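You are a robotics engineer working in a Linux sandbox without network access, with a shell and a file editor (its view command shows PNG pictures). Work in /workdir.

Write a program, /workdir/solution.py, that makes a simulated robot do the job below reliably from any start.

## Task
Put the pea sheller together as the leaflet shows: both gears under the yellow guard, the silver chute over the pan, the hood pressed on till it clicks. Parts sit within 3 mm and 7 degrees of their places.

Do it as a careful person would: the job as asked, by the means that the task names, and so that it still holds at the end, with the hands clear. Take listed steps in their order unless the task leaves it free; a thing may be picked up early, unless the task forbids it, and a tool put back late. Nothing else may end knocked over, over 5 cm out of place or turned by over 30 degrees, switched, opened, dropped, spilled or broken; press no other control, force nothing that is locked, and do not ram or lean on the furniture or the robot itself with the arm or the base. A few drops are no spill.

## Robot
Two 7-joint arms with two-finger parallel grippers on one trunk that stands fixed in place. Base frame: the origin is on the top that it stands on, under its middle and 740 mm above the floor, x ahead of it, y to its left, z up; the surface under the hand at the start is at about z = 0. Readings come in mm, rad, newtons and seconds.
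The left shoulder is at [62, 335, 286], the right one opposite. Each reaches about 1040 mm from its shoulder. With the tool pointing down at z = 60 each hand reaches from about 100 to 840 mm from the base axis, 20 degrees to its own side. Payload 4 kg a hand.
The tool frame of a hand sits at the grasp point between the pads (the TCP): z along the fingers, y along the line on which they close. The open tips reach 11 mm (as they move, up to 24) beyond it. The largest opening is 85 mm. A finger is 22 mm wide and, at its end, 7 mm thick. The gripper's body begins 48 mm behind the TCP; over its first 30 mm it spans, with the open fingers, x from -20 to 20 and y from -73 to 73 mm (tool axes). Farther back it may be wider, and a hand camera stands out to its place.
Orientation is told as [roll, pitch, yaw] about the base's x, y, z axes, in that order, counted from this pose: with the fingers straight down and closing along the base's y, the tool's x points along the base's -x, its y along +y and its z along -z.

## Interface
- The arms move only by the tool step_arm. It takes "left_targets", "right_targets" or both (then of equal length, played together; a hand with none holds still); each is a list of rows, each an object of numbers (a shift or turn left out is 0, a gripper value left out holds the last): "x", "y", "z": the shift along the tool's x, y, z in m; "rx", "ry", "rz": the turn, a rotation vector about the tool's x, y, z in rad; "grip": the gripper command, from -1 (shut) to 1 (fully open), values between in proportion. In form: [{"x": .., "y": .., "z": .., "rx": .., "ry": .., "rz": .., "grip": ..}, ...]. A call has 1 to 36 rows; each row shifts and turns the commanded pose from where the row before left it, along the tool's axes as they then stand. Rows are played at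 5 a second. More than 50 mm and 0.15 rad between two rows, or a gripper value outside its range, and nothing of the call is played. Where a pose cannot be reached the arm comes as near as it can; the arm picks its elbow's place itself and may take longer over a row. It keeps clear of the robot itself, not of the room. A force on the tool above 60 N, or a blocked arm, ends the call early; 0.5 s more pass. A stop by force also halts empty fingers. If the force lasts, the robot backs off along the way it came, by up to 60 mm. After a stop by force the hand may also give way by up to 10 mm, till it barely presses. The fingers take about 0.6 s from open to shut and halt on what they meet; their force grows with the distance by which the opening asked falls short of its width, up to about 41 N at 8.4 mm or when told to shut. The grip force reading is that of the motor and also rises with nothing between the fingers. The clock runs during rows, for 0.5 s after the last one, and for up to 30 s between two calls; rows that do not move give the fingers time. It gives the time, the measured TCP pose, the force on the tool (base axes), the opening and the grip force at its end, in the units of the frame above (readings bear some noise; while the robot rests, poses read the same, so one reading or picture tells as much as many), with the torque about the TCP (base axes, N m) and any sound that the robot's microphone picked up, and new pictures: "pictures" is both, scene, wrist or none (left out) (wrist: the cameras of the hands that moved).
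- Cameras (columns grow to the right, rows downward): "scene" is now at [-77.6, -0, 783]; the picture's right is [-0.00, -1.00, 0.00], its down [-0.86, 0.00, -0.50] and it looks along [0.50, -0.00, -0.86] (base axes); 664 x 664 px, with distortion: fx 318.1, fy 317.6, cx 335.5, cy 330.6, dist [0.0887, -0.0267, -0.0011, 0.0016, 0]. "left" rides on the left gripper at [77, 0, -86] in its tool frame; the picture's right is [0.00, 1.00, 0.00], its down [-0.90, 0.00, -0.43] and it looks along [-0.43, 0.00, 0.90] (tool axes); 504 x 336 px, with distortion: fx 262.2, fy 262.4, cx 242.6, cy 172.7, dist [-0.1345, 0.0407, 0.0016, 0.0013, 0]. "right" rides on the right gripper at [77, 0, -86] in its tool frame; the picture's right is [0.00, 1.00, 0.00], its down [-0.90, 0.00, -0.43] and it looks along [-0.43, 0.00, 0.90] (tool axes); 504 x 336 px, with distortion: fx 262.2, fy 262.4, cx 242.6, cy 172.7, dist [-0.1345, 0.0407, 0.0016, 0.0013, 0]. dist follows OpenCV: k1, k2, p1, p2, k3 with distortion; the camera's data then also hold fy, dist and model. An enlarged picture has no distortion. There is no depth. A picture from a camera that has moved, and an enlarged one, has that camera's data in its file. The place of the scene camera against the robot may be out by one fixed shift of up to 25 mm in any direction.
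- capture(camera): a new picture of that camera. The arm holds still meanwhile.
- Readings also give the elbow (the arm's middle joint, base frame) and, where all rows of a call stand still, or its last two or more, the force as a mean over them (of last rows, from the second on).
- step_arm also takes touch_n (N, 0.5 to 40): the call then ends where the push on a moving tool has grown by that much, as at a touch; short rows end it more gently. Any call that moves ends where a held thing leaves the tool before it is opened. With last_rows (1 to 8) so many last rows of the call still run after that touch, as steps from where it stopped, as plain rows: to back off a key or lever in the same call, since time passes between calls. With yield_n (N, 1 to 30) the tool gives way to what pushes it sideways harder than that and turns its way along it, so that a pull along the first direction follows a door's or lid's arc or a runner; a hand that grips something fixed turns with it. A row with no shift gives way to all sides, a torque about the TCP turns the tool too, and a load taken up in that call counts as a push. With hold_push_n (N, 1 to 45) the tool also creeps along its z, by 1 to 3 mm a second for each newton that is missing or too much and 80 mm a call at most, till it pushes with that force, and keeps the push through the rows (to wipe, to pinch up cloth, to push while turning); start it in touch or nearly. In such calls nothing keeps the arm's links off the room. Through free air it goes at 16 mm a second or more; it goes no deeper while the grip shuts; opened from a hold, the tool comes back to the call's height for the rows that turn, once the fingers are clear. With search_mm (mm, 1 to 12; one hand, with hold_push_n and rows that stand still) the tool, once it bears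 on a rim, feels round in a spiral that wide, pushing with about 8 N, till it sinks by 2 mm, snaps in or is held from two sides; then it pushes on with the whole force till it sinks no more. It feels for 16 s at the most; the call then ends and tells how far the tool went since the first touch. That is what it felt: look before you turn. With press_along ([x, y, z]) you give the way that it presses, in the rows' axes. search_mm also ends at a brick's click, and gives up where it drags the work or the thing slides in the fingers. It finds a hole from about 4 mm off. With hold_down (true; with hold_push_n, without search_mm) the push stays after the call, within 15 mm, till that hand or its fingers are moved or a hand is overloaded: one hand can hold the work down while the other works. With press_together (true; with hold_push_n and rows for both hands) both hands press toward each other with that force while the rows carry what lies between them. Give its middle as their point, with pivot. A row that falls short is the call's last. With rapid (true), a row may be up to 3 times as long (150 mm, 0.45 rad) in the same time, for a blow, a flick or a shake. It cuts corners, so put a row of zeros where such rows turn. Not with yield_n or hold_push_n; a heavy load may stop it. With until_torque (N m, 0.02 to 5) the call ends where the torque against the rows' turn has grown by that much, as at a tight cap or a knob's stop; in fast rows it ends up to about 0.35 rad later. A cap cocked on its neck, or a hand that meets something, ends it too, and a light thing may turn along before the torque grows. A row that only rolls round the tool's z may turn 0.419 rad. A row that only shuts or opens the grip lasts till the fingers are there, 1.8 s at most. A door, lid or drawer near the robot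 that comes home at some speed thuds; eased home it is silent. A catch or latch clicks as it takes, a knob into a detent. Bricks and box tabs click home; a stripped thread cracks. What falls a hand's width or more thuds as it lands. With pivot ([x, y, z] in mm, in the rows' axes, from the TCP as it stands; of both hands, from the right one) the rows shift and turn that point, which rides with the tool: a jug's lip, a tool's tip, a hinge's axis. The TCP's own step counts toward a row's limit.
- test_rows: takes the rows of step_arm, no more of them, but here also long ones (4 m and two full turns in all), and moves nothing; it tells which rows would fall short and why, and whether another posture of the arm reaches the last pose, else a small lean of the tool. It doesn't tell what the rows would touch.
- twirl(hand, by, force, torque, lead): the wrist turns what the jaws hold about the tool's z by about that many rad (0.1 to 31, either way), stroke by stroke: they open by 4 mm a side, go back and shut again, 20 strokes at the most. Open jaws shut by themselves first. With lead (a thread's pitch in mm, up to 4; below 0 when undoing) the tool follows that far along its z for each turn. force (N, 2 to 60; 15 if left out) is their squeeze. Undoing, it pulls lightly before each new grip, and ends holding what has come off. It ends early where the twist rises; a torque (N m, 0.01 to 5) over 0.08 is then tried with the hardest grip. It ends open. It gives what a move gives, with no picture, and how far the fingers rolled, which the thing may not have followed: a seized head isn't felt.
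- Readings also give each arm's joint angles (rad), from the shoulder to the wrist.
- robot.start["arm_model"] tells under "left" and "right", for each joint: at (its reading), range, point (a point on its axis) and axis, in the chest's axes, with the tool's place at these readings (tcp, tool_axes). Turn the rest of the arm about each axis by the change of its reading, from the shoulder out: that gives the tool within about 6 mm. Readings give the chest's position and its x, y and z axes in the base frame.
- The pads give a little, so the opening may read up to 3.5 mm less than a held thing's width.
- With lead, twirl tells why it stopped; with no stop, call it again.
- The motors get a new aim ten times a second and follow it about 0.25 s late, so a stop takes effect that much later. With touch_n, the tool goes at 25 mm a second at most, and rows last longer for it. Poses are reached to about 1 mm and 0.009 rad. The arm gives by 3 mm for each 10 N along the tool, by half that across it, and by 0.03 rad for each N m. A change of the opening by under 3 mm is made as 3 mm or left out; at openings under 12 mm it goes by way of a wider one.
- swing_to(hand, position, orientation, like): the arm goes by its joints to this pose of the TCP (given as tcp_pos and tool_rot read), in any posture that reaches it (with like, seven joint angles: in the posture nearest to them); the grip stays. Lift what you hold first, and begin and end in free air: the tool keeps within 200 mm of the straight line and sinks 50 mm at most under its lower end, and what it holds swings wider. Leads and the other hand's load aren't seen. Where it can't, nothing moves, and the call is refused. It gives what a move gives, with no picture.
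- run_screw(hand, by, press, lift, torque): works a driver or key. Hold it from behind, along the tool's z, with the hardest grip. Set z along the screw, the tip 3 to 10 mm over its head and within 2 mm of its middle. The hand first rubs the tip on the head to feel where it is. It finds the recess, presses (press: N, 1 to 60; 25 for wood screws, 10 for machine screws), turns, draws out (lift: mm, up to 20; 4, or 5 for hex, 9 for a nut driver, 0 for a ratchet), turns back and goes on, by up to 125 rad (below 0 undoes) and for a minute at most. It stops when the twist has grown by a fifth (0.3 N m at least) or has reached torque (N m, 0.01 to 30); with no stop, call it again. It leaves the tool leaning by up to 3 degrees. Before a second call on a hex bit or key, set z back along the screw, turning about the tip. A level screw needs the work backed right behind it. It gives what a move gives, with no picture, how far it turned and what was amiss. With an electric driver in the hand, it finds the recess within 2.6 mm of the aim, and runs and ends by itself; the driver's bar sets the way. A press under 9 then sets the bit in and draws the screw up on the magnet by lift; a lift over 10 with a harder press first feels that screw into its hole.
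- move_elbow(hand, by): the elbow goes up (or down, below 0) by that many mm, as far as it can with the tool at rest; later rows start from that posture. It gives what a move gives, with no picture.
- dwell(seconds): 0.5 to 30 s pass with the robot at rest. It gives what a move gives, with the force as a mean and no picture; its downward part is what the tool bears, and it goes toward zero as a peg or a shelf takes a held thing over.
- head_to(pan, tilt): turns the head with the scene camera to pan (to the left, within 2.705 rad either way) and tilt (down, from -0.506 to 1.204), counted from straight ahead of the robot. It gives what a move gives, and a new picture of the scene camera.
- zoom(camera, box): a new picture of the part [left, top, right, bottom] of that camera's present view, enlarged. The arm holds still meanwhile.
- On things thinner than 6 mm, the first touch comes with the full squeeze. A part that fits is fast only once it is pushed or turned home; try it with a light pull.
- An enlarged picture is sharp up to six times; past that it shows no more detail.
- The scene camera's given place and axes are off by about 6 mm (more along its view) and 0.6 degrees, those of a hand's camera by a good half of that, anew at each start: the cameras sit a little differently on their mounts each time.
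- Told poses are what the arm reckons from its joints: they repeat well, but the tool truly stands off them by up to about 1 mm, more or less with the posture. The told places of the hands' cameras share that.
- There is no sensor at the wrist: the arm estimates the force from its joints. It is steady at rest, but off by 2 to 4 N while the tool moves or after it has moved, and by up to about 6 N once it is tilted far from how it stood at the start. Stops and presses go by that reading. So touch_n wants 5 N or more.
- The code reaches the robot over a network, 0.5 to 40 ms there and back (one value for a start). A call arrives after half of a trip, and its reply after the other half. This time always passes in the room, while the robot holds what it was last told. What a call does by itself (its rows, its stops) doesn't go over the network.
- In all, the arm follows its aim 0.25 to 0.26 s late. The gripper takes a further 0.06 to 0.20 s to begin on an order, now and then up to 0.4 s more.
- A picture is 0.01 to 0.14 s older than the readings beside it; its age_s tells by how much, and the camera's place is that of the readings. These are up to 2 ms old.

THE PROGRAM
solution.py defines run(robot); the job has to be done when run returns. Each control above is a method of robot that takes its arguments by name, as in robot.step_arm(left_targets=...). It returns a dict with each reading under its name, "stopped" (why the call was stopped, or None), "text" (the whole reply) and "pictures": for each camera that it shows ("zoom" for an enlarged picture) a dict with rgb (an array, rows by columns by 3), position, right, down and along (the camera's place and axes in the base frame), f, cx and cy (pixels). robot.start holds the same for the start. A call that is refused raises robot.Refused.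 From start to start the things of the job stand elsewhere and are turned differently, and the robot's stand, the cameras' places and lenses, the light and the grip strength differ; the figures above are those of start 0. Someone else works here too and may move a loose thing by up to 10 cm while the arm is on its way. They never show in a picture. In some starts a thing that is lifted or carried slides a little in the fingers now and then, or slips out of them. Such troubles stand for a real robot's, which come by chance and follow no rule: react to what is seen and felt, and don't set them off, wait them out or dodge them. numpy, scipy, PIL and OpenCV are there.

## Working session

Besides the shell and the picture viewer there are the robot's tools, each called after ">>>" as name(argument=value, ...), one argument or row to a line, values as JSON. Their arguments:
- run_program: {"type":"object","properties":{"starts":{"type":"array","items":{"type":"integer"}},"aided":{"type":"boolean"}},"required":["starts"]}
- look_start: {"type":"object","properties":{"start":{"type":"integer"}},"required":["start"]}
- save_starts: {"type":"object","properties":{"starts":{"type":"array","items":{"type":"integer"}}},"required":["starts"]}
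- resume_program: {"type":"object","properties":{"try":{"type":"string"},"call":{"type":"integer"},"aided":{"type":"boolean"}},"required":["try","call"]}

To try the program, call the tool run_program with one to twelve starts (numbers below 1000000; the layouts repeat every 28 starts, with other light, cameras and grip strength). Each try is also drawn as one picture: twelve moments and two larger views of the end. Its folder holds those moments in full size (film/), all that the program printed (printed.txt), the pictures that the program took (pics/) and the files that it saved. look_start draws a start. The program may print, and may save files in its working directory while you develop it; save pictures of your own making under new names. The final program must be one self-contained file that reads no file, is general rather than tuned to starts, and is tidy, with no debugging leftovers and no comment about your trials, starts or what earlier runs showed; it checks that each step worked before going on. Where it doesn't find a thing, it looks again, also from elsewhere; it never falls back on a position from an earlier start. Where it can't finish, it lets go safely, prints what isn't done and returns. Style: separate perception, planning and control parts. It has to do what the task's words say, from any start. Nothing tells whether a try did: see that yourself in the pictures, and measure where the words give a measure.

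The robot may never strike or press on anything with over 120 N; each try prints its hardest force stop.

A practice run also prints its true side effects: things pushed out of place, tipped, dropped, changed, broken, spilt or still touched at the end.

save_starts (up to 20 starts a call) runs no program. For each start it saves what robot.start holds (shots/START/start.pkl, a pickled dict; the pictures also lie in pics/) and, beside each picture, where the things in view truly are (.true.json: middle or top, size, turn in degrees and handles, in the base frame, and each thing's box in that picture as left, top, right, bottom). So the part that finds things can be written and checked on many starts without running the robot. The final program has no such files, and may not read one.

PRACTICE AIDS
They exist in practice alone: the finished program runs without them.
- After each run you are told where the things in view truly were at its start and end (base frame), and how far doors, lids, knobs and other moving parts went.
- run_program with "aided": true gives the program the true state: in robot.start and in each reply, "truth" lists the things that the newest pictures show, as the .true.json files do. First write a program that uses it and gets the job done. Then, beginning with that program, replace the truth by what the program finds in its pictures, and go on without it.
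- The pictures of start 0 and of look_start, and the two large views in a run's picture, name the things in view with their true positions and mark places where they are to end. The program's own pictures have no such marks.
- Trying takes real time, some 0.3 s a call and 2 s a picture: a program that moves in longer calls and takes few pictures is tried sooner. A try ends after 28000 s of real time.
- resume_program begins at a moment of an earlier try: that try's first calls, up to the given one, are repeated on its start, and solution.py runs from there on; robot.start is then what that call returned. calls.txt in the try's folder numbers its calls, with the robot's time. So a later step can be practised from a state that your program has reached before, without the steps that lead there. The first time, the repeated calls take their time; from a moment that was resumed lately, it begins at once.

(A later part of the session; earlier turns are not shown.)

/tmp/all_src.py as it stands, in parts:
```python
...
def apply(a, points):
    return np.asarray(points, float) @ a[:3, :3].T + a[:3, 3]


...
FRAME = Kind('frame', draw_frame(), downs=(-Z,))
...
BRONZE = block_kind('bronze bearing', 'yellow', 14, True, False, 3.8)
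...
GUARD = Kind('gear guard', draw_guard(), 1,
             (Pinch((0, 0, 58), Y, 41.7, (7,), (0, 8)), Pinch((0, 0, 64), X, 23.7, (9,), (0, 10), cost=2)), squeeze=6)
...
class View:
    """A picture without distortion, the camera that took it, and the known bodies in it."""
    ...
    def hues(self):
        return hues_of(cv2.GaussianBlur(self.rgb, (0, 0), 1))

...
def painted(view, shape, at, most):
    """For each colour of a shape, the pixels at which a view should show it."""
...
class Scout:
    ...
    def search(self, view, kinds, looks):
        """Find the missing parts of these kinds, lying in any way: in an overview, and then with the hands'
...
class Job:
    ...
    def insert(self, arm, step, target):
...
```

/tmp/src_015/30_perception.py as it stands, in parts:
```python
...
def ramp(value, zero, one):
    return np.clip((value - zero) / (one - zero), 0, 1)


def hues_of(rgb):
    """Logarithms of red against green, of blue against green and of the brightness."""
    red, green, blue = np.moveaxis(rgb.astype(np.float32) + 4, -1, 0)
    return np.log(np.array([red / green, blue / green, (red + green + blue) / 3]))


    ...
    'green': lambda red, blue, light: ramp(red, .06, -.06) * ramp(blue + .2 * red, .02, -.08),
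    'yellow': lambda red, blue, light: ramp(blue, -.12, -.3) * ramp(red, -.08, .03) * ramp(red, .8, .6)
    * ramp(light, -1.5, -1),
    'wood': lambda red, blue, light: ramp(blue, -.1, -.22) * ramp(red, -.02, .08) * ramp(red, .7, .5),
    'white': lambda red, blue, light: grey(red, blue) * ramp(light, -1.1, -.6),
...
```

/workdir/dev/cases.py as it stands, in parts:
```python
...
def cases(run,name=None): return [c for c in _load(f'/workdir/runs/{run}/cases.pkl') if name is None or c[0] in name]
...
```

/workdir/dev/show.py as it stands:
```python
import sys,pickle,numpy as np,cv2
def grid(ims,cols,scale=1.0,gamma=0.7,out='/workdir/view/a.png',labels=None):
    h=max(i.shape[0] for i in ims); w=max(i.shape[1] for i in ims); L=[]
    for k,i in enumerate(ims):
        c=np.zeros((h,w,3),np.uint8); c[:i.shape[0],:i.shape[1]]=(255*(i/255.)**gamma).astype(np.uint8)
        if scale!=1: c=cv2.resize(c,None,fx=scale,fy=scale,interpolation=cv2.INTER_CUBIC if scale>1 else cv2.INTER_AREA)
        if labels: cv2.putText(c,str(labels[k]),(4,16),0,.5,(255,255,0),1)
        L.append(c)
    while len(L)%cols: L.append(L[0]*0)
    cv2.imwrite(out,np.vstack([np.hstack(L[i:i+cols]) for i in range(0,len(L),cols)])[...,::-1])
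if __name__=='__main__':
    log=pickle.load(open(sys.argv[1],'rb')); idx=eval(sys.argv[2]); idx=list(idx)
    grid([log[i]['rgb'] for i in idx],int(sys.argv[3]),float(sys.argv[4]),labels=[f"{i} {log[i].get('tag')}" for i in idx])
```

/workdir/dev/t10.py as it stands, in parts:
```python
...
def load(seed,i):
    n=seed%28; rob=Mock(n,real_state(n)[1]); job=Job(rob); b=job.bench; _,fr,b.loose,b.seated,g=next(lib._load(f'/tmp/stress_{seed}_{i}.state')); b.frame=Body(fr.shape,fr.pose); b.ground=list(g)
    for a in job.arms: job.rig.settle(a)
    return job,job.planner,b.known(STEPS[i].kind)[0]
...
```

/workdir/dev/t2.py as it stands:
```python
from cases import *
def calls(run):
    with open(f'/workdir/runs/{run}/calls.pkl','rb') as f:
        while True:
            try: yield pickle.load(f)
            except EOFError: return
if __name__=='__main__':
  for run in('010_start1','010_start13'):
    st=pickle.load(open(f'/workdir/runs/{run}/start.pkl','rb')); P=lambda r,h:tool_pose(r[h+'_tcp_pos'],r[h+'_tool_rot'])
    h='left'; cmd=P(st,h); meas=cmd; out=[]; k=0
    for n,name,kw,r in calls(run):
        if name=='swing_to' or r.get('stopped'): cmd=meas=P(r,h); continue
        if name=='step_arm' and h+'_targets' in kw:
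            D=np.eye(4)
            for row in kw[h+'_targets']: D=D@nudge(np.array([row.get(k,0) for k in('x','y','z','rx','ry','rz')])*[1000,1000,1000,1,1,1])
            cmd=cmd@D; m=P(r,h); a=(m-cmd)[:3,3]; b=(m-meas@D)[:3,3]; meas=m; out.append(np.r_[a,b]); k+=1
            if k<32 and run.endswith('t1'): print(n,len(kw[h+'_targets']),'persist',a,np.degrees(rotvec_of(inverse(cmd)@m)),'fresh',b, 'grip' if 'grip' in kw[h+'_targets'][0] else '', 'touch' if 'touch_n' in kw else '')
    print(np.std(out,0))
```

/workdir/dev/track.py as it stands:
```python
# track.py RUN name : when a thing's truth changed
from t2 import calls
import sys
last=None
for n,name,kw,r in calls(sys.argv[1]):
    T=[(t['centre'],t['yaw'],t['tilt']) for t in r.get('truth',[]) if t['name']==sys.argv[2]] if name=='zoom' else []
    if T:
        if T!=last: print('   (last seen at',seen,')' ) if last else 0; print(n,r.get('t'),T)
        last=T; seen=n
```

```bash
cd /workdir; python dev/sum.py 016
```

```text
27: pea:l0 bro:r0 bro:l0 cra:r22* cra:r12 nyl:r0x2 pla:r0 pre:r0 pre:l0 hul:r0 fee:r0 probe@251 gea:l11 hoo:l22 P15 P25 <snap> P35 DONE cpu 54 sim465.1
28: pea:r0 bro:r0 bro:l0 <thud> [bronze bearing slipped out of fingers.]@88 bro:r11 cra:r12 nyl:l0x2 pla:r29* pla:l0 pre:l0 pre:r11 hul:r0 fee:l0 [feed chute slipped out of fingers.]@268 fee:l0 gea:l0 hoo:l33p2 P15 <snap> P25 DONE cpu 76 sim529.1
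30: pea:l0 bro:r0 <thud> [bronze bearing slipped out of fingers.]@70 face@70 bro:r0 bro:l0 cra:r12 nyl:r0 nyl:l0 pla:r0 pre:l0x2 hul:l0 fee:r0 [feed chute slipped out of fingers.]@260 fee:r0 gea:r0 hoo:l33 P15 P25 P35 <snap> P45 DONE cpu 66 sim548.6
31: pea:r0 bro:r0 bro:l0 <thud> [bronze bearing slipped out of fingers.]@87 face@87x2 inspect@105 face@105 [bronze bearing is not where it was seen.]@108 face@114 inspect@123 face@123 [bronze bearing is not where it was seen.]@126 face@132 look [bronze bearing is not where it was seen.]@152 face@158 lookx2 inspect@179 face@179 nyl:l0* inspect@202 face@202 [there is no way to take bronze bearing.]@208 inspect@214 face@214 [there is no way to take bronze bearing.]@218 inspect@224 face@224 [there is no way to take bronze bearing.]@228 inspect@234 face@234 [there is no way to take bronze bearing.]@238 inspect@244 face@244 [there is no way to take bronze bearing.]@248 inspect@254 face@254 [there is no way to take bronze bearing.]@258 inspect@264 face@264 [there is no way to take bronze bearing.]@268 STOPPED cpu 237 sim498.3
33: pea:r0 bro:r0 bro:l0 cra:r22* cra:r5 nyl:l0x2 pla:l11 pre:r0 pre:l0 hul:r0 probe@238 fee:r0 probe@256 gea:l0 probe@277 hoo:r44* hoo:r0 P15 P25 <snap> P35 DONE cpu 73 sim525.7
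36: pea:r11 bro:r0 bro:l0 cra:r22* cra:r5 nyl:l0x2 pla:l11 pre:r0x2 hul:r0 fee:l0 gea:r11 hoo:l33s0.4 probe@294 P15 P25 <snap> P35 DONE cpu 60 sim516.5
41: pea:r22* way_out@59 inspect@83 face@83 pea:r44 [pea pan sits badly in fingers.]@100 pea:r0 bro:l0 bro:r0 cra:r12 nyl:r0 [fingers did not close on nylon bearing.]@198 nyl:l0x2 pla:l11 pre:l0x2 hul:l0 fee:l0 gea:r0 hoo:l33 P15 P25 <snap> P35 DONE cpu 139 sim602.8
42: pea:r0 bro:r0 bro:l0 cra:r12 [crank roller slipped out of fingers.]@107 cra:r12* cra:r5 nyl:r0 nyl:l0 probe@180 pla:l11 pre:l0 inspect@217 face@217 [pressure block is not where it was seen.]@222 pre:r0 hul:l0 fee:r0 probe@290 gea:l0 hoo:l33p1 [hood slipped out of fingers.]@322 hoo:l33p1 [hood slipped out of fingers.]@339 face@339x3 hoo:l1*p5 hoo:r0 P15 P25 <snap> P35 DONE cpu 117 sim656.8
53: pea:r0 bro:l0x2 <thud> [bronze bearing slipped out of fingers.]@87 face@87x2 [bronze bearing is not where it was seen.]@110 face@116 [bronze bearing is not where it was seen.]@128 face@134 lookx4 [bronze bearing is not where it was seen.]@174 face@180 look [bronze bearing is not where it was seen.]@201 face@207 look [bronze bearing is not where it was seen.]@227 face@233 lookx5 inspect@276 face@276 gea:r0* inspect@298 face@298 nyl:r0* inspect@322 face@322 pre:r0* inspect@347 face@347 [there is no way to take bronze bearing.]@354 inspect@360 face@360 [there is no way to take bronze bearing.]@364 inspect@370 face@370 [there is no way to take bronze bearing.]@374 STOPPED cpu 329 sim700.4
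60: pea:r0 bro:r0 bro:r0*p1 bro:r0 cra:r22* cra:r5 nyl:r0 nyl:l0 pla:r0 pre:l0 pre:r0 hul:l0 fee:l0 gea:l0 probe@283 hoo:l33 P15 P25 <snap> P35 DONE cpu 58 sim465.3
68: pea:r0 bro:r0 bro:l0 cra:r22* cra:r5 nyl:r0 nyl:l0 pla:r55*p1 pla:r0 pre:l0x2 hul:r0 fee:l0 gea:l11* gea:l0 hoo:l0 P15 P25 P35 <snap> P45 DONE cpu 84 sim571.9
78: pea:r0 bro:l0 bro:r0 cra:r12 nyl:l0 nyl:r0 pla:r0 pre:l0x2 hul:l0 probe@219 fee:l0 gea:l0 hoo:l33s0.2 probe@271 P15 P25 <snap> P35 DONE cpu 54 sim448.5
```

```bash
cd /workdir; python dev/track.py 016_start53 'bronze bearing' | tail -8; awk '$2>="#87" || length($2)>3' runs/016_start53/log.txt | grep -v "travel\|settle\|test:" | sed -n '1,75p' | cut -c1-230
```

```text
5 None [([356.0, 92.0, 7.0], -65.0, 0), ([354.0, 211.0, 7.0], 60.0, 0)]
   (last seen at 63 )
71 None [([356.0, 92.0, 7.0], -65.0, 0), ([344.0, -29.0, 168.0], 0.0, 1)]
   (last seen at 71 )
76 None [([356.0, 92.0, 7.0], -65.0, 0), ([344.0, -30.0, 93.0], 0.0, 0)]
   (last seen at 80 )
91 None [([330.0, 74.0, 10.0], 11.0, 90), ([344.0, -30.0, 93.0], 0.0, 0)]
 132.0 #87     STOP stopped in row 6 (left hand): the held thing left the tool; the commanded pose is now the measured one [('left_force', [-0.1, 0.5, -1.2])]
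 132.0 #87     EXTRA {'heard': 'thud', 'stopped in row 6 (left hand)': 'the held thing left the tool; the commanded pose is now the measured one'}
 132.0 #87  PRINT Setback: the bronze bearing slipped out of the fingers.
 132.0 #87  recover 
 132.0 #87  face 
 142.2 #91     locate_knocked pea pan 0.86 shown 0.65 at [390.96 -96.74  33.96] err [ 0.96  0.26 -1.04] yaw -0.1 tilt 2.4/0
 142.2 #91  survey 
 150.6 #97     overview None
 150.6 #97     locate_near frame 0.78 shown 0.87 at [390.18 -53.94  73.65]  moved 0.4
 150.6 #97     discover_leaflet [713.44 319.82   0.02] 0.02 
 150.6 #97     discover missing {}
 150.6 #97     discover missing {'bronze bearing': 1}
 150.6 #97  face 
 159.1 #100    locate_seated bronze bearing 0.40 shown 0.97 at [438.4  -30.11 157.3 ] err [94.4  -0.11 64.3 ] yaw 0.2 tilt 2.3/0 off [ 2.18 -1.34 64.26]
 159.1 #100 survey 
 163.5 #106    overview None
 163.5 #106    locate_near frame 0.78 shown 0.86 at [390.22 -54.    73.37]  moved 0.1
 163.5 #106    discover_leaflet [713.39 319.78   0.02] 0.02 
 163.5 #106    discover missing {}
 163.5 #106    discover missing {'bronze bearing': 1}
 163.5 #106 search 
 163.5 #106    discover missing {} bronze bearing [331.  76.   9.] err [ 0.81  1.68 -0.56] yaw 64.1 tilt 90.0/90;
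 175.8 #110    locate_near bronze bearing 0.30 shown 1.00 at [330.1   75.34   9.44] err [ 0.1   1.34 -0.56] yaw 35.6 tilt 90.0/90 moved 1.0
 175.8 #110    locate_lying bronze bearing 0.30 shown 1.00 at [330.1   75.33   9.44] err [ 0.1   1.33 -0.56] yaw 35.9 tilt 90.0/90
 175.8 #110 PRINT Setback: the bronze bearing is not where it was seen.
 175.8 #110 recover 
 175.8 #110 survey 
 180.1 #116    overview None
 180.1 #116    locate_near frame 0.77 shown 0.86 at [390.3  -54.01  73.27]  moved 0.1
 180.1 #116    discover_leaflet [713.37 319.81   0.02] 0.02 
 180.1 #116    discover missing {}
 180.1 #116    discover missing {'bronze bearing': 1}
 180.1 #116 face 
 188.4 #119    locate_seated bronze bearing 0.24 shown 0.81 at [435.87 -28.2   93.  ] err [91.87  1.8   0.  ] yaw 0.1 tilt 2.2/0 off [-0.36  0.57 -0.04]
 188.4 #119 survey 
 192.6 #125    overview None
 192.6 #125    locate_near frame 0.78 shown 0.86 at [390.26 -54.    73.35]  moved 0.0
 192.6 #125    discover_leaflet [713.42 319.73   0.02] 0.02 
 192.6 #125    discover missing {}
 192.6 #125    discover missing {'bronze bearing': 1}
 192.6 #125 search 
 192.6 #125    discover missing {} bronze bearing [331.  76.   9.] err [ 0.97  1.66 -0.56] yaw 52.9 tilt 90.0/90;
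 201.4 #128    locate_near bronze bearing 0.41 shown 1.00 at [330.04  75.39   9.44] err [ 0.04  1.39 -0.56] yaw 72.9 tilt 90.0/90 moved 1.2
 201.4 #128    locate_lying bronze bearing 0.41 shown 1.00 at [330.04  75.39   9.44] err [ 0.04  1.39 -0.56] yaw 73.4 tilt 90.0/90
 201.4 #128 PRINT Setback: the bronze bearing is not where it was seen.
 201.4 #128 recover 
 201.4 #128 survey 
 205.5 #134    overview None
 205.5 #134    locate_near frame 0.78 shown 0.86 at [390.29 -54.01  73.27]  moved 0.1
 205.5 #134    discover_leaflet [713.4  319.79   0.02] 0.02 
 205.5 #134    discover missing {}
 205.5 #134    discover missing {'bronze bearing': 1}
 205.5 #134 face 
 213.9 #137    locate_seated bronze bearing 0.25 shown 0.83 at [436.05 -28.01  93.04] err [92.05  1.99  0.04] yaw 0.2 tilt 2.3/0 off [-0.17  0.75  0.  ]
 213.9 #137 survey 
 218.1 #143    overview None
 218.1 #143    locate_near frame 0.78 shown 0.86 at [390.23 -53.99  73.4 ]  moved 0.1
 218.1 #143    discover_leaflet [713.39 319.72   0.02] 0.02 
 218.1 #143    discover missing {}
 218.1 #143    discover missing {'bronze bearing': 1}
 218.1 #143 search 
 218.1 #143    discover missing {'bronze bearing': 1}
 218.1 #143    discover missing {'bronze bearing': 1}
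 241.1 #149    all_round None
 241.1 #149    discover missing {}
 241.1 #149    discover missing {'bronze bearing': 1} plain roller [ 548. -117.   13.] err [ 2.21  2.28 -4.1 ] yaw -0.4 tilt 0.0/6;
 241.1 #149    discover missing {'bronze bearing': 1}
 241.1 #149    discover missing {'bronze bearing': 1}
 264.0 #157    all_round None
 264.0 #157    discover missing {}
 264.0 #157    discover missing {'bronze bearing': 1}
 264.0 #157    discover missing {'bronze bearing': 1}
 264.0 #157    discover missing {'bronze bearing': 1}
 279.7 #163    all_round None
 279.7 #163    discover missing {'bronze bearing': 1}
```

```bash
cd /workdir/dev; cat cases.py; cat lib.py
```

```text
import lib
from lib import *
lib.RESUME=lib.LAST=None
exec(open('/workdir/dev/debug.py').read().split('class _Spy')[0],lib.__dict__)
_load=lib._load
def cases(run,name=None): return [c for c in _load(f'/workdir/runs/{run}/cases.pkl') if name is None or c[0] in name]
def draw(v,items,s=1,hiders=False,size=None):
    if size: s=size/v.rgb.shape[1]
    im=cv2.resize((255*(v.rgb/255.)**.75).astype(np.uint8),None,fx=s,fy=s,interpolation=cv2.INTER_CUBIC if s>=1 else cv2.INTER_AREA)
    if hiders: items=[(b.shape,b.pose,'',(0,255,255)) for b in v.hiders]+list(items)
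    for sh,T,lab,*col in items:
        if T is None: continue
        p,_=sh.edges_seen(apply(inverse(T),v.eye),900); p=apply(T,p); p=p[apply(inverse(v.camera),p)[:,2]>5]
        if not col and len(p): p=p[v.shows(p)]
        for u in (v.pixels(p)+.5)*s-.5:
            if np.abs(u).max()<9000: cv2.circle(im,(int(u[0]*16),int(u[1]*16)),8,col[0] if col else (255,0,255),-1,cv2.LINE_AA,4)
        if lab: cv2.putText(im,lab,(4,16),0,.5,(255,255,0),1,cv2.LINE_AA)
    return im
def show(c,run='',**k):
    name,n,a,r,t=c; lab=f'{run[4:]} #{n} {name[-6:]} '
    if name in('overview','all_round'): return [draw(a[0],[],**k)]
    if name=='discover_leaflet': return [draw(a[0],[(LEAFLET.shape,r,lab)],**k)]
    if name=='calibrate': return [draw(View(v.rgb,v.f,v.middle,v.camera@r[1],v.hiders),[(FRAME.shape,r[0],lab)],**k) for v in a[0]]
    return [draw(a[0],[(getattr(a[1],'shape',a[1]),r.pose,lab+f'{r.score:.2f}')],**k)]
if __name__=='__main__':
    ims=[]
    for spec in sys.argv[2:]:
        run,_,cond=spec.partition(':'); run=os.path.basename(glob.glob(f'/workdir/runs/{run}')[-1])
        for c in cases(run):
            name,n=c[:2]; kind=getattr(c[2][1],'name','') if len(c[2])>1 else ''; score=getattr(c[3],'score',1)
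            if not cond or eval(cond): ims+=show(c,run,**eval(f'dict({sys.argv[1]})'))
    grid(ims,min(len(ims),max(1,1560//ims[0].shape[1])),1,gamma=1)
import sys,glob,pickle,json,time; sys.path.insert(0,'/workdir/dev')
import os
src=''.join(open(f).read() for f in sorted(glob.glob('/workdir/src/*.py')))
open('/tmp/all_src.py','w').write(src)
exec(compile(src,'/tmp/all_src.py','exec'))
from show import grid
np.set_printoptions(precision=2,suppress=True,linewidth=200)
```

```bash
cd /workdir/dev; python cases.py size=390 '016_start53:name=="locate_lying" and kind.startswith("bronze") and n>100 and n<290' '016_start31:name=="locate_lying" and kind.startswith("bronze") and n>100 and n<215'; grep -E "bronze" ../runs/016_start31/log.txt | sed -n '8,40p' | cut -c1-200
```

```text
 122.3 #80     locate_near bronze bearing 0.96 shown 1.00 at [423.04 131.17   7.  ] err [0.04 0.17 0.  ] yaw -0.2 tilt 0.0/0 moved 0.4
 122.3 #81  pick left bronze bearing final=True pinch 0 lean 0 skew 0.0 open 41
 132.2 #87  PRINT Setback: the bronze bearing slipped out of the fingers.
 141.6 #96     discover missing {'bronze bearing': 1}
 149.5 #99     locate_seated bronze bearing 0.21 shown 0.81 at [535.78 -29.39  93.35] err [ 41.78 -23.39  60.35] yaw 71.1 tilt 2.1/90 off [-0.46  0.32 -0.01]
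 153.8 #105    discover missing {'bronze bearing': 1}
 153.8 #105    discover missing {'bronze bearing': 1}
 153.8 #105    discover missing {} bronze bearing [406.   7.  27.] err [-38.09  36.73 -65.76] yaw 15.9 tilt 90.0/0;
 173.8 #108    locate_near bronze bearing 0.28 shown 0.85 at [408.68  -3.36  27.24] err [-35.32  26.64 -65.76] yaw -4.7 tilt 90.0/0 moved 10.4
 173.8 #108    locate_lying bronze bearing 0.21 shown 0.78 at [423.19  12.53  24.8 ] err [-70.81  18.53  -8.2 ] yaw 72.4 tilt 0.0/90
 173.8 #108 PRINT Setback: the bronze bearing is not where it was seen.
 179.4 #114    discover missing {'bronze bearing': 1}
 186.3 #117    locate_seated bronze bearing 0.21 shown 0.80 at [535.38 -29.53  93.45] err [ 41.38 -23.53  60.45] yaw 71.1 tilt 2.0/90 off [-0.87  0.19  0.08]
 190.5 #123    discover missing {'bronze bearing': 1}
 190.5 #123    discover missing {'bronze bearing': 1}
 190.5 #123    discover missing {} bronze bearing [406.   7.  27.] err [-38.18  36.72 -65.76] yaw 77.6 tilt 90.0/0;
 214.1 #126    locate_near bronze bearing 0.32 shown 0.83 at [418.42   8.77  27.24] err [-75.58  14.77  -5.76] yaw -0.0 tilt 90.0/90 moved 11.4
 214.1 #126    locate_lying bronze bearing 0.24 shown 0.99 at [385.32  17.45  24.8 ] err [-58.68  47.45 -68.2 ] yaw -0.2 tilt 0.0/0
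 214.1 #126 PRINT Setback: the bronze bearing is not where it was seen.
 221.6 #132    discover missing {'bronze bearing': 1}
 229.3 #135    locate_seated bronze bearing 0.22 shown 0.80 at [535.42 -29.64  93.4 ] err [ 41.42 -23.64  60.4 ] yaw 71.1 tilt 2.0/90 off [-0.82  0.08  0.04]
 235.8 #142    discover missing {'bronze bearing': 1}
 235.8 #142    discover missing {'bronze bearing': 1}
 235.8 #142    discover missing {'bronze bearing': 1}
 253.2 #148    discover missing {'bronze bearing': 1}
 253.2 #148    discover missing {'bronze bearing': 1}
 253.2 #148    discover missing {} bronze bearing [598.  27.  32.] err [103.88  33.2   -0.87] yaw -19.1 tilt 90.0/90;
 270.5 #152    locate_near bronze bearing 0.35 shown 0.97 at [585.64  35.36  32.13] err [91.64 41.36 -0.87] yaw -22.7 tilt 90.0/90 moved 14.5
 270.5 #152    locate_lying bronze bearing 0.25 shown 1.00 at [596.32  28.43  24.8 ] err [102.32  34.43  -8.2 ] yaw 70.9 tilt 0.0/90
 270.5 #152 PRINT Setback: the bronze bearing is not where it was seen.
 276.2 #158    discover missing {'bronze bearing': 1}
 284.0 #161    locate_seated bronze bearing 0.19 shown 0.81 at [535.22 -29.52  93.41] err [ 41.22 -23.52  60.41] yaw 71.1 tilt 1.9/90 off [-1.02  0.2   0.04]
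 288.2 #167    discover missing {'bronze bearing': 1}
```

View /workdir/view/a.png

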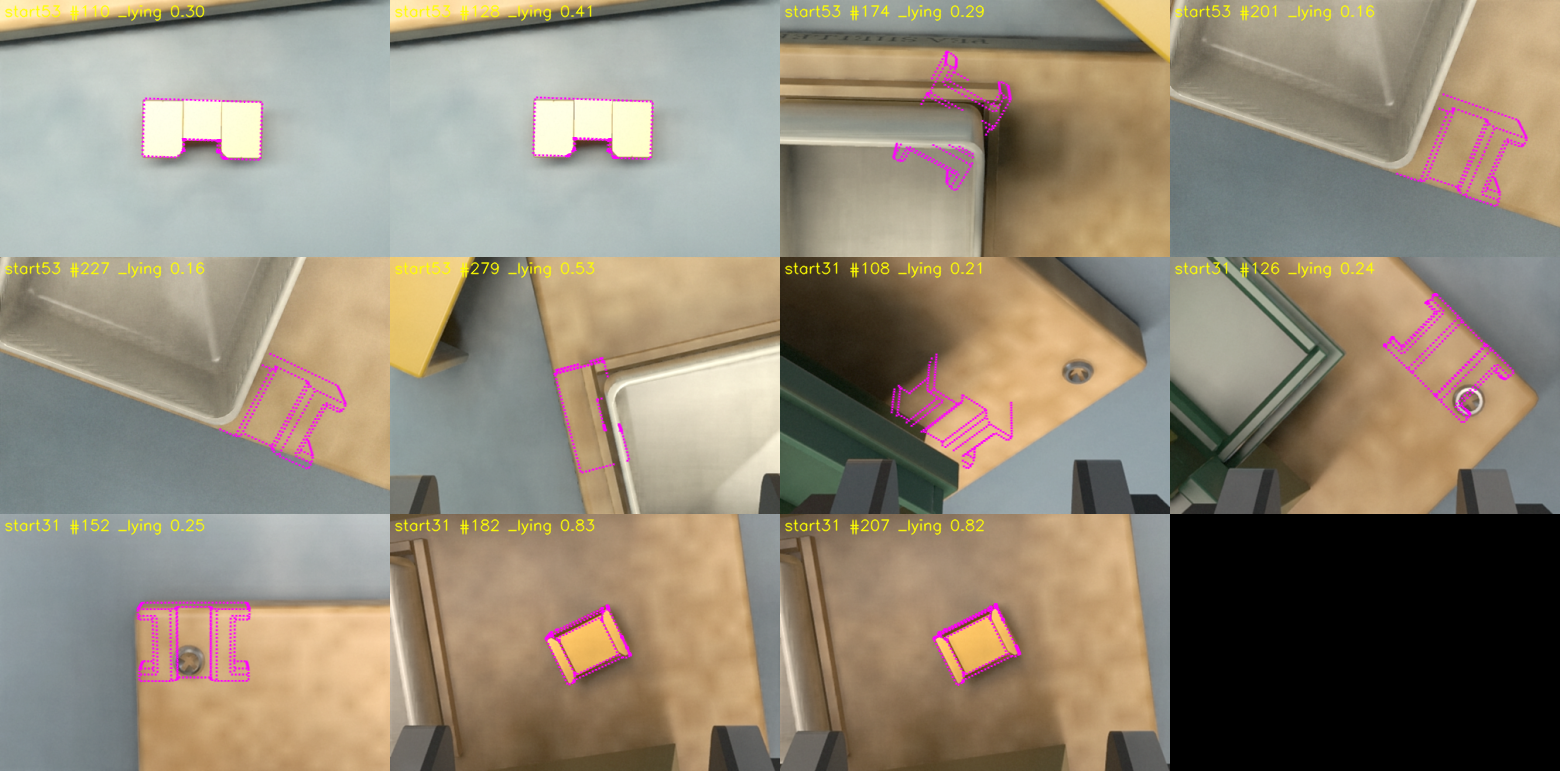

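```bash
cd /workdir/dev; cat > t13.py <<'E'
from cases import *
rows=[]
for run in sorted(glob.glob('/workdir/runs/01[3-6]_*')):
    run=os.path.basename(run)
    try: C=cases(run,['locate_near','locate_lying','locate_held','locate_seated','calibrate'])
    except Exception as e: print(run,e); continue
    for name,n,a,r,t in C:
        if name=='calibrate':
            v=a[0][0]; v=View(v.rgb,v.f,v.middle,v.camera@r[1],v.hiders); items=[('wood',painted(v,FRAME.shape,r[0],150).get('wood'))]
        elif a[1] is FRAME: v=a[0]; items=[('woodS',painted(v,FRAME.shape,r.pose,150).get('wood'))]
        elif a[1] in(BRONZE,GUARD):
            v=a[0]; c=apply(r.pose,a[1].shape.centre)
            if not any(x['name']==a[1].name and np.linalg.norm(x['centre']-c)<3.5 for x in t['t']): continue
            items=[(a[1].name[:3]+name[7:9],painted(v,a[1].shape,r.pose,80).get('yellow'))]
        else: continue
        for lab,px in items:
            if px is not None: rows.append((lab,run,n,v.rgb[px[:,1],px[:,0]],v.hues[:,px[:,1],px[:,0]].T,v.light))
pickle.dump(rows,open('/tmp/hues.pkl','wb'))
E
time python t13.py; python - <<'E'
import pickle,numpy as np,cv2
rows=pickle.load(open('/tmp/hues.pkl','rb'))
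im=np.full((800,1500,3),255,np.uint8); col={'woo':(0,90,160),'bro':(255,0,0),'gea':(0,170,0)}
for lab,run,n,rgb,h,l in rows:
    for k,pts in enumerate((h[::6],np.median(h,0)[None])):
        for r,b,_ in pts: cv2.circle(im,(int(150+r*700+750*k),int(60-b*480)),1+2*k,(0,0,255) if lab=='woodS' else col[lab[:3]],-1)
for k in(0,750):
    for r in np.arange(-.2,.81,.1): cv2.line(im,(int(150+r*700+k),0),(int(150+r*700+k),800),(200,200,200)); cv2.putText(im,f'{r:.1f}',(int(150+r*700+k),12),0,.4,(0,0,0))
for b in np.arange(0,-1.5,-.1): cv2.line(im,(0,int(60-b*480)),(1500,int(60-b*480)),(200,200,200)); cv2.putText(im,f'{b:.1f}',(0,int(60-b*480)),0,.4,(0,0,0))
cv2.imwrite('/workdir/view/a.png',im)
for lab,run,n,rgb,h,l in rows:
    if lab[:3]=='bro' and np.median(h[:,1])>-.4: print(lab,run,n,np.median(rgb,0),np.median(h,0).round(2),round(l,2))
E
cd /workdir; python - <<'E'
import re,glob,collections,numpy as np
S=collections.defaultdict(list)
for f in glob.glob('runs/01[4-6]_*/log.txt'):
    for l in open(f):
        m=re.search(r'locate_(near|lying) (\w+ ?\w*) ([\d.]+) shown ([\d.]+) at \[.*?\] err \[(.*?)\]',l)
        if m:
            e=np.linalg.norm([float(x) for x in m[5].split()]); S[m[2],e<5].append(float(m[3]))
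for k in sorted(S): v=np.sort(S[k]); print(k,len(v),v[:7] if k[1] else v[-7:],np.median(v))
E
```

```text
013_start21 [Errno 2] No such file or directory: '/workdir/runs/013_start21/cases.pkl'
brone 016_start53 110 [255. 255. 215.] [ 0.   -0.17  5.5 ] 5.18
broly 016_start53 110 [255. 255. 215.] [ 0.   -0.16  5.5 ] 5.18
brone 016_start53 128 [255. 255. 211.] [ 0.   -0.19  5.5 ] 5.15
broly 016_start53 128 [255. 255. 211.] [ 0.   -0.19  5.5 ] 5.15
('bronze bearing', np.False_) 24 [0.53 0.53 0.54 0.55 0.55 0.55 0.56] 0.345
('bronze bearing', np.True_) 137 [0.3  0.3  0.41 0.41 0.8  0.8  0.82] 0.92
('crank roller', np.False_) 3 [0.56 0.56 0.67] 0.56
('crank roller', np.True_) 49 [0.58 0.58 0.6  0.61 0.61 0.65 0.65] 0.77
('feed chute', np.True_) 27 [0.51 0.73 0.74 0.78 0.8  0.8  0.81] 0.82
('gear guard', np.False_) 7 [0.   0.   0.27 0.27 0.31 0.5  0.53] 0.27
('gear guard', np.True_) 35 [0.52 0.52 0.74 0.87 0.9  0.91 0.91] 0.95
('hood', np.False_) 3 [0.65 0.76 0.76] 0.76
('hood', np.True_) 29 [0.63 0.65 0.66 0.69 0.69 0.7  0.72] 0.76
('hull chute', np.True_) 24 [0.63 0.85 0.86 0.87 0.87 0.87 0.87] 0.9
('nylon bearing', np.True_) 62 [0.   0.61 0.79 0.8  0.81 0.84 0.85] 0.89
('pea pan', np.False_) 8 [0.   0.25 0.28 0.33 0.35 0.38 0.38] 0.30500000000000005
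('pea pan', np.True_) 57 [0.43 0.5  0.52 0.52 0.52 0.54 0.55] 0.68
('plain roller', np.True_) 33 [0.59 0.6  0.74 0.74 0.75 0.75 0.75] 0.8
('pressure block', np.False_) 2 [0. 0.] 0.0
('pressure block', np.True_) 54 [0.   0.   0.78 0.84 0.85 0.86 0.86] 0.89
('roller rest', np.True_) 1 [0.75] 0.75
real	0m17.371s
user	0m14.121s
sys	0m3.286s
```

View /workdir/view/a.png

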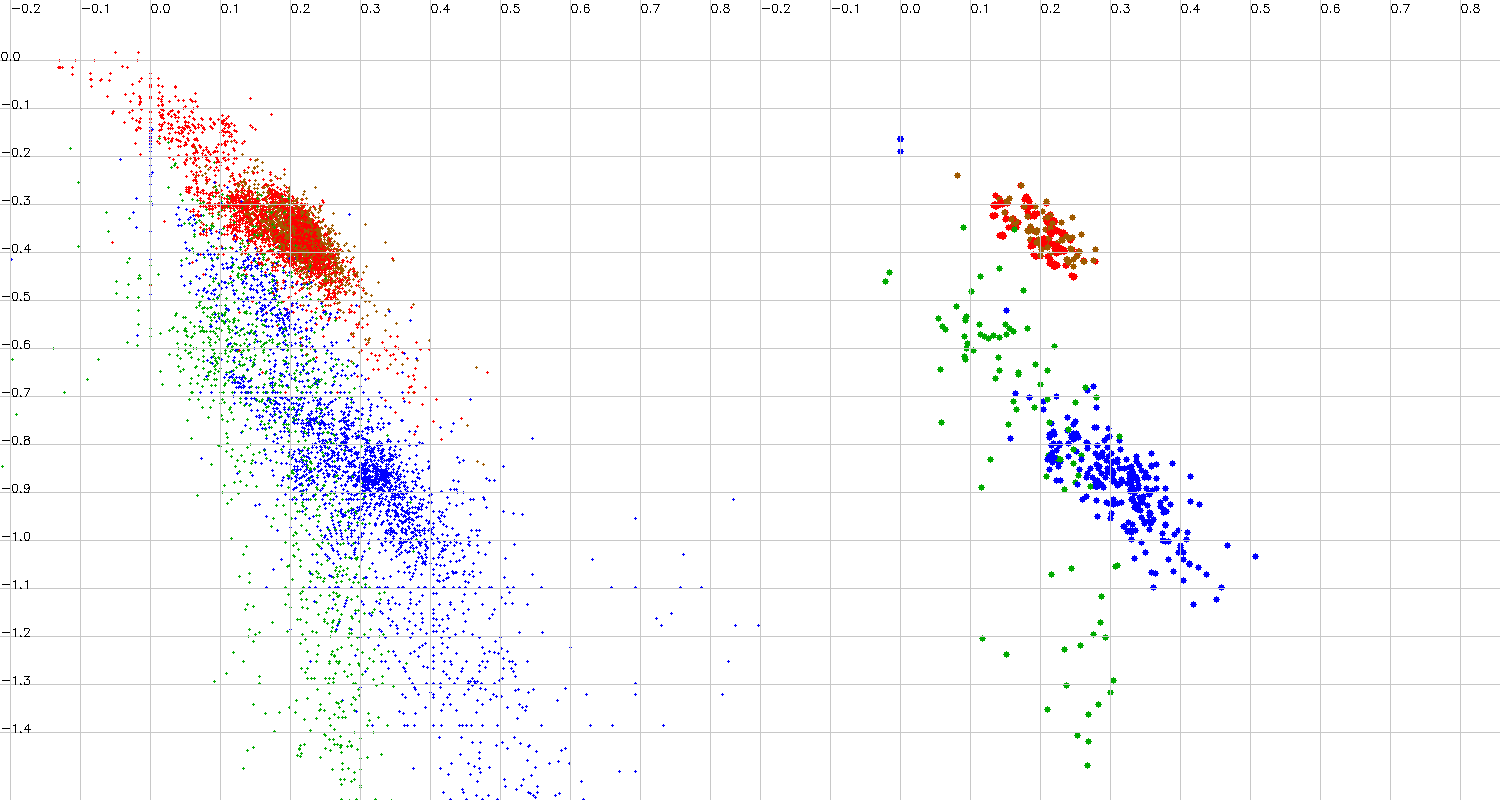

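```bash
cd /workdir; python - <<'E'
import sys; sys.path.insert(0,'dev'); from ed import *
sub('30_perception.py','''    """Logarithms of red against green, of blue against green and of the brightness."""
    red, green, blue = np.moveaxis(rgb.astype(np.float32) + 4, -1, 0)
    return np.log(np.array([red / green, blue / green, (red + green + blue) / 3]))
''','''    """Logarithms of red against green, of blue against green and of the brightness. Glare cuts green off."""
    red, green, blue = np.moveaxis(rgb.astype(np.float32) + 4, -1, 0)
    return np.log(np.array([red / green, (blue / green) ** (1 + ramp(green, 250, 258)), (red + green + blue) / 3]))
''',"""    'yellow': lambda red, blue, light: ramp(blue, -.12, -.3) * ramp(red, -.08, .03) * ramp(red, .8, .6)
    * ramp(light, -1.5, -1),
""","""    'yellow': lambda red, blue, light: ramp(blue + 1.3 * red, -.1, -.25) * ramp(red, -.1, 0) * ramp(light, -1.5, -1),
""")
E
grep -E "locate_(near|lying) (pea pan|nylon|pressure|gear|feed|plain|crank)[a-z ]* 0\.[0-5]" runs/016*/log.txt | cut -c1-190; cd dev;  python cases.py size=390 '016_start41:name[:6]=="locate" and 60<n<101 and kind.startswith("pea")' '016_start42:name[:6]=="locate" and (212<n<226 or 335<n<380) and kind!="frame"'
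```

```text
runs/016_start41/log.txt:  74.8 #45     locate_near pea pan 0.56 shown 1.00 at [ 487.34 -284.12   16.95] err [-0.66 -1.12 -0.05] yaw -0.0 tilt 0.0/0 moved 2.8
runs/016_start41/log.txt: 143.3 #64     locate_near pea pan 0.54 shown 1.00 at [ 665.76 -110.23   43.6 ] err [-0.24 -0.23 -0.4 ] yaw 4.4 tilt 90.0/90 moved 2.1
runs/016_start41/log.txt: 151.9 #70     locate_near pea pan 0.50 shown 1.00 at [ 668.3  -106.74   43.6 ] err [ 2.3   3.26 -0.4 ] yaw 0.1 tilt 90.0/90 moved 4.4
runs/016_start41/log.txt: 163.0 #76     locate_near pea pan 0.52 shown 1.00 at [ 664.54 -110.19   43.6 ] err [-1.46 -0.19 -0.4 ] yaw 0.5 tilt 90.0/90 moved 2.0
runs/016_start41/log.txt: 172.3 #82     locate_near pea pan 0.43 shown 1.00 at [ 665.97 -107.24   43.6 ] err [-0.03  2.76 -0.4 ] yaw 6.6 tilt 90.0/90 moved 1.9
runs/016_start42/log.txt:  76.9 #44     locate_near pea pan 0.59 shown 1.00 at [ 495.5  -287.34   16.95] err [ 0.5  -2.34 -0.05] yaw -0.5 tilt 0.0/0 moved 1.2
runs/016_start42/log.txt: 345.9 #222    locate_near pressure block 0.00 shown 0.00 at [284.7  135.99  14.33] err [168.7  125.99   4.33] yaw -31.3 tilt 90.0/0 moved 3.0
runs/016_start42/log.txt: 345.9 #222    locate_lying pressure block 0.00 shown 0.00 at [285.36 134.09   9.95] err [169.36 124.09  -0.05] yaw 13.0 tilt 0.0/0
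runs/016_start53/log.txt: 532.2 #280    locate_near pressure block 0.00 shown 0.00 at [ 468.42 -228.96    9.95] err [ 1.42  1.04 -0.05] yaw -17.2 tilt 0.0/0 moved 0.0
runs/016_start53/log.txt: 532.2 #280    locate_near nylon bearing 0.00 shown 0.00 at [ 401.69 -237.13   13.5 ] err [0.69 0.87 0.5 ] yaw -18.4 tilt 0.0/0 moved 0.0
runs/016_start53/log.txt: 609.3 #329    locate_near pressure block 0.00 shown 0.00 at [ 468.42 -228.96    9.95] err [ 1.42  1.04 -0.05] yaw -17.2 tilt 0.0/0 moved 0.0
```

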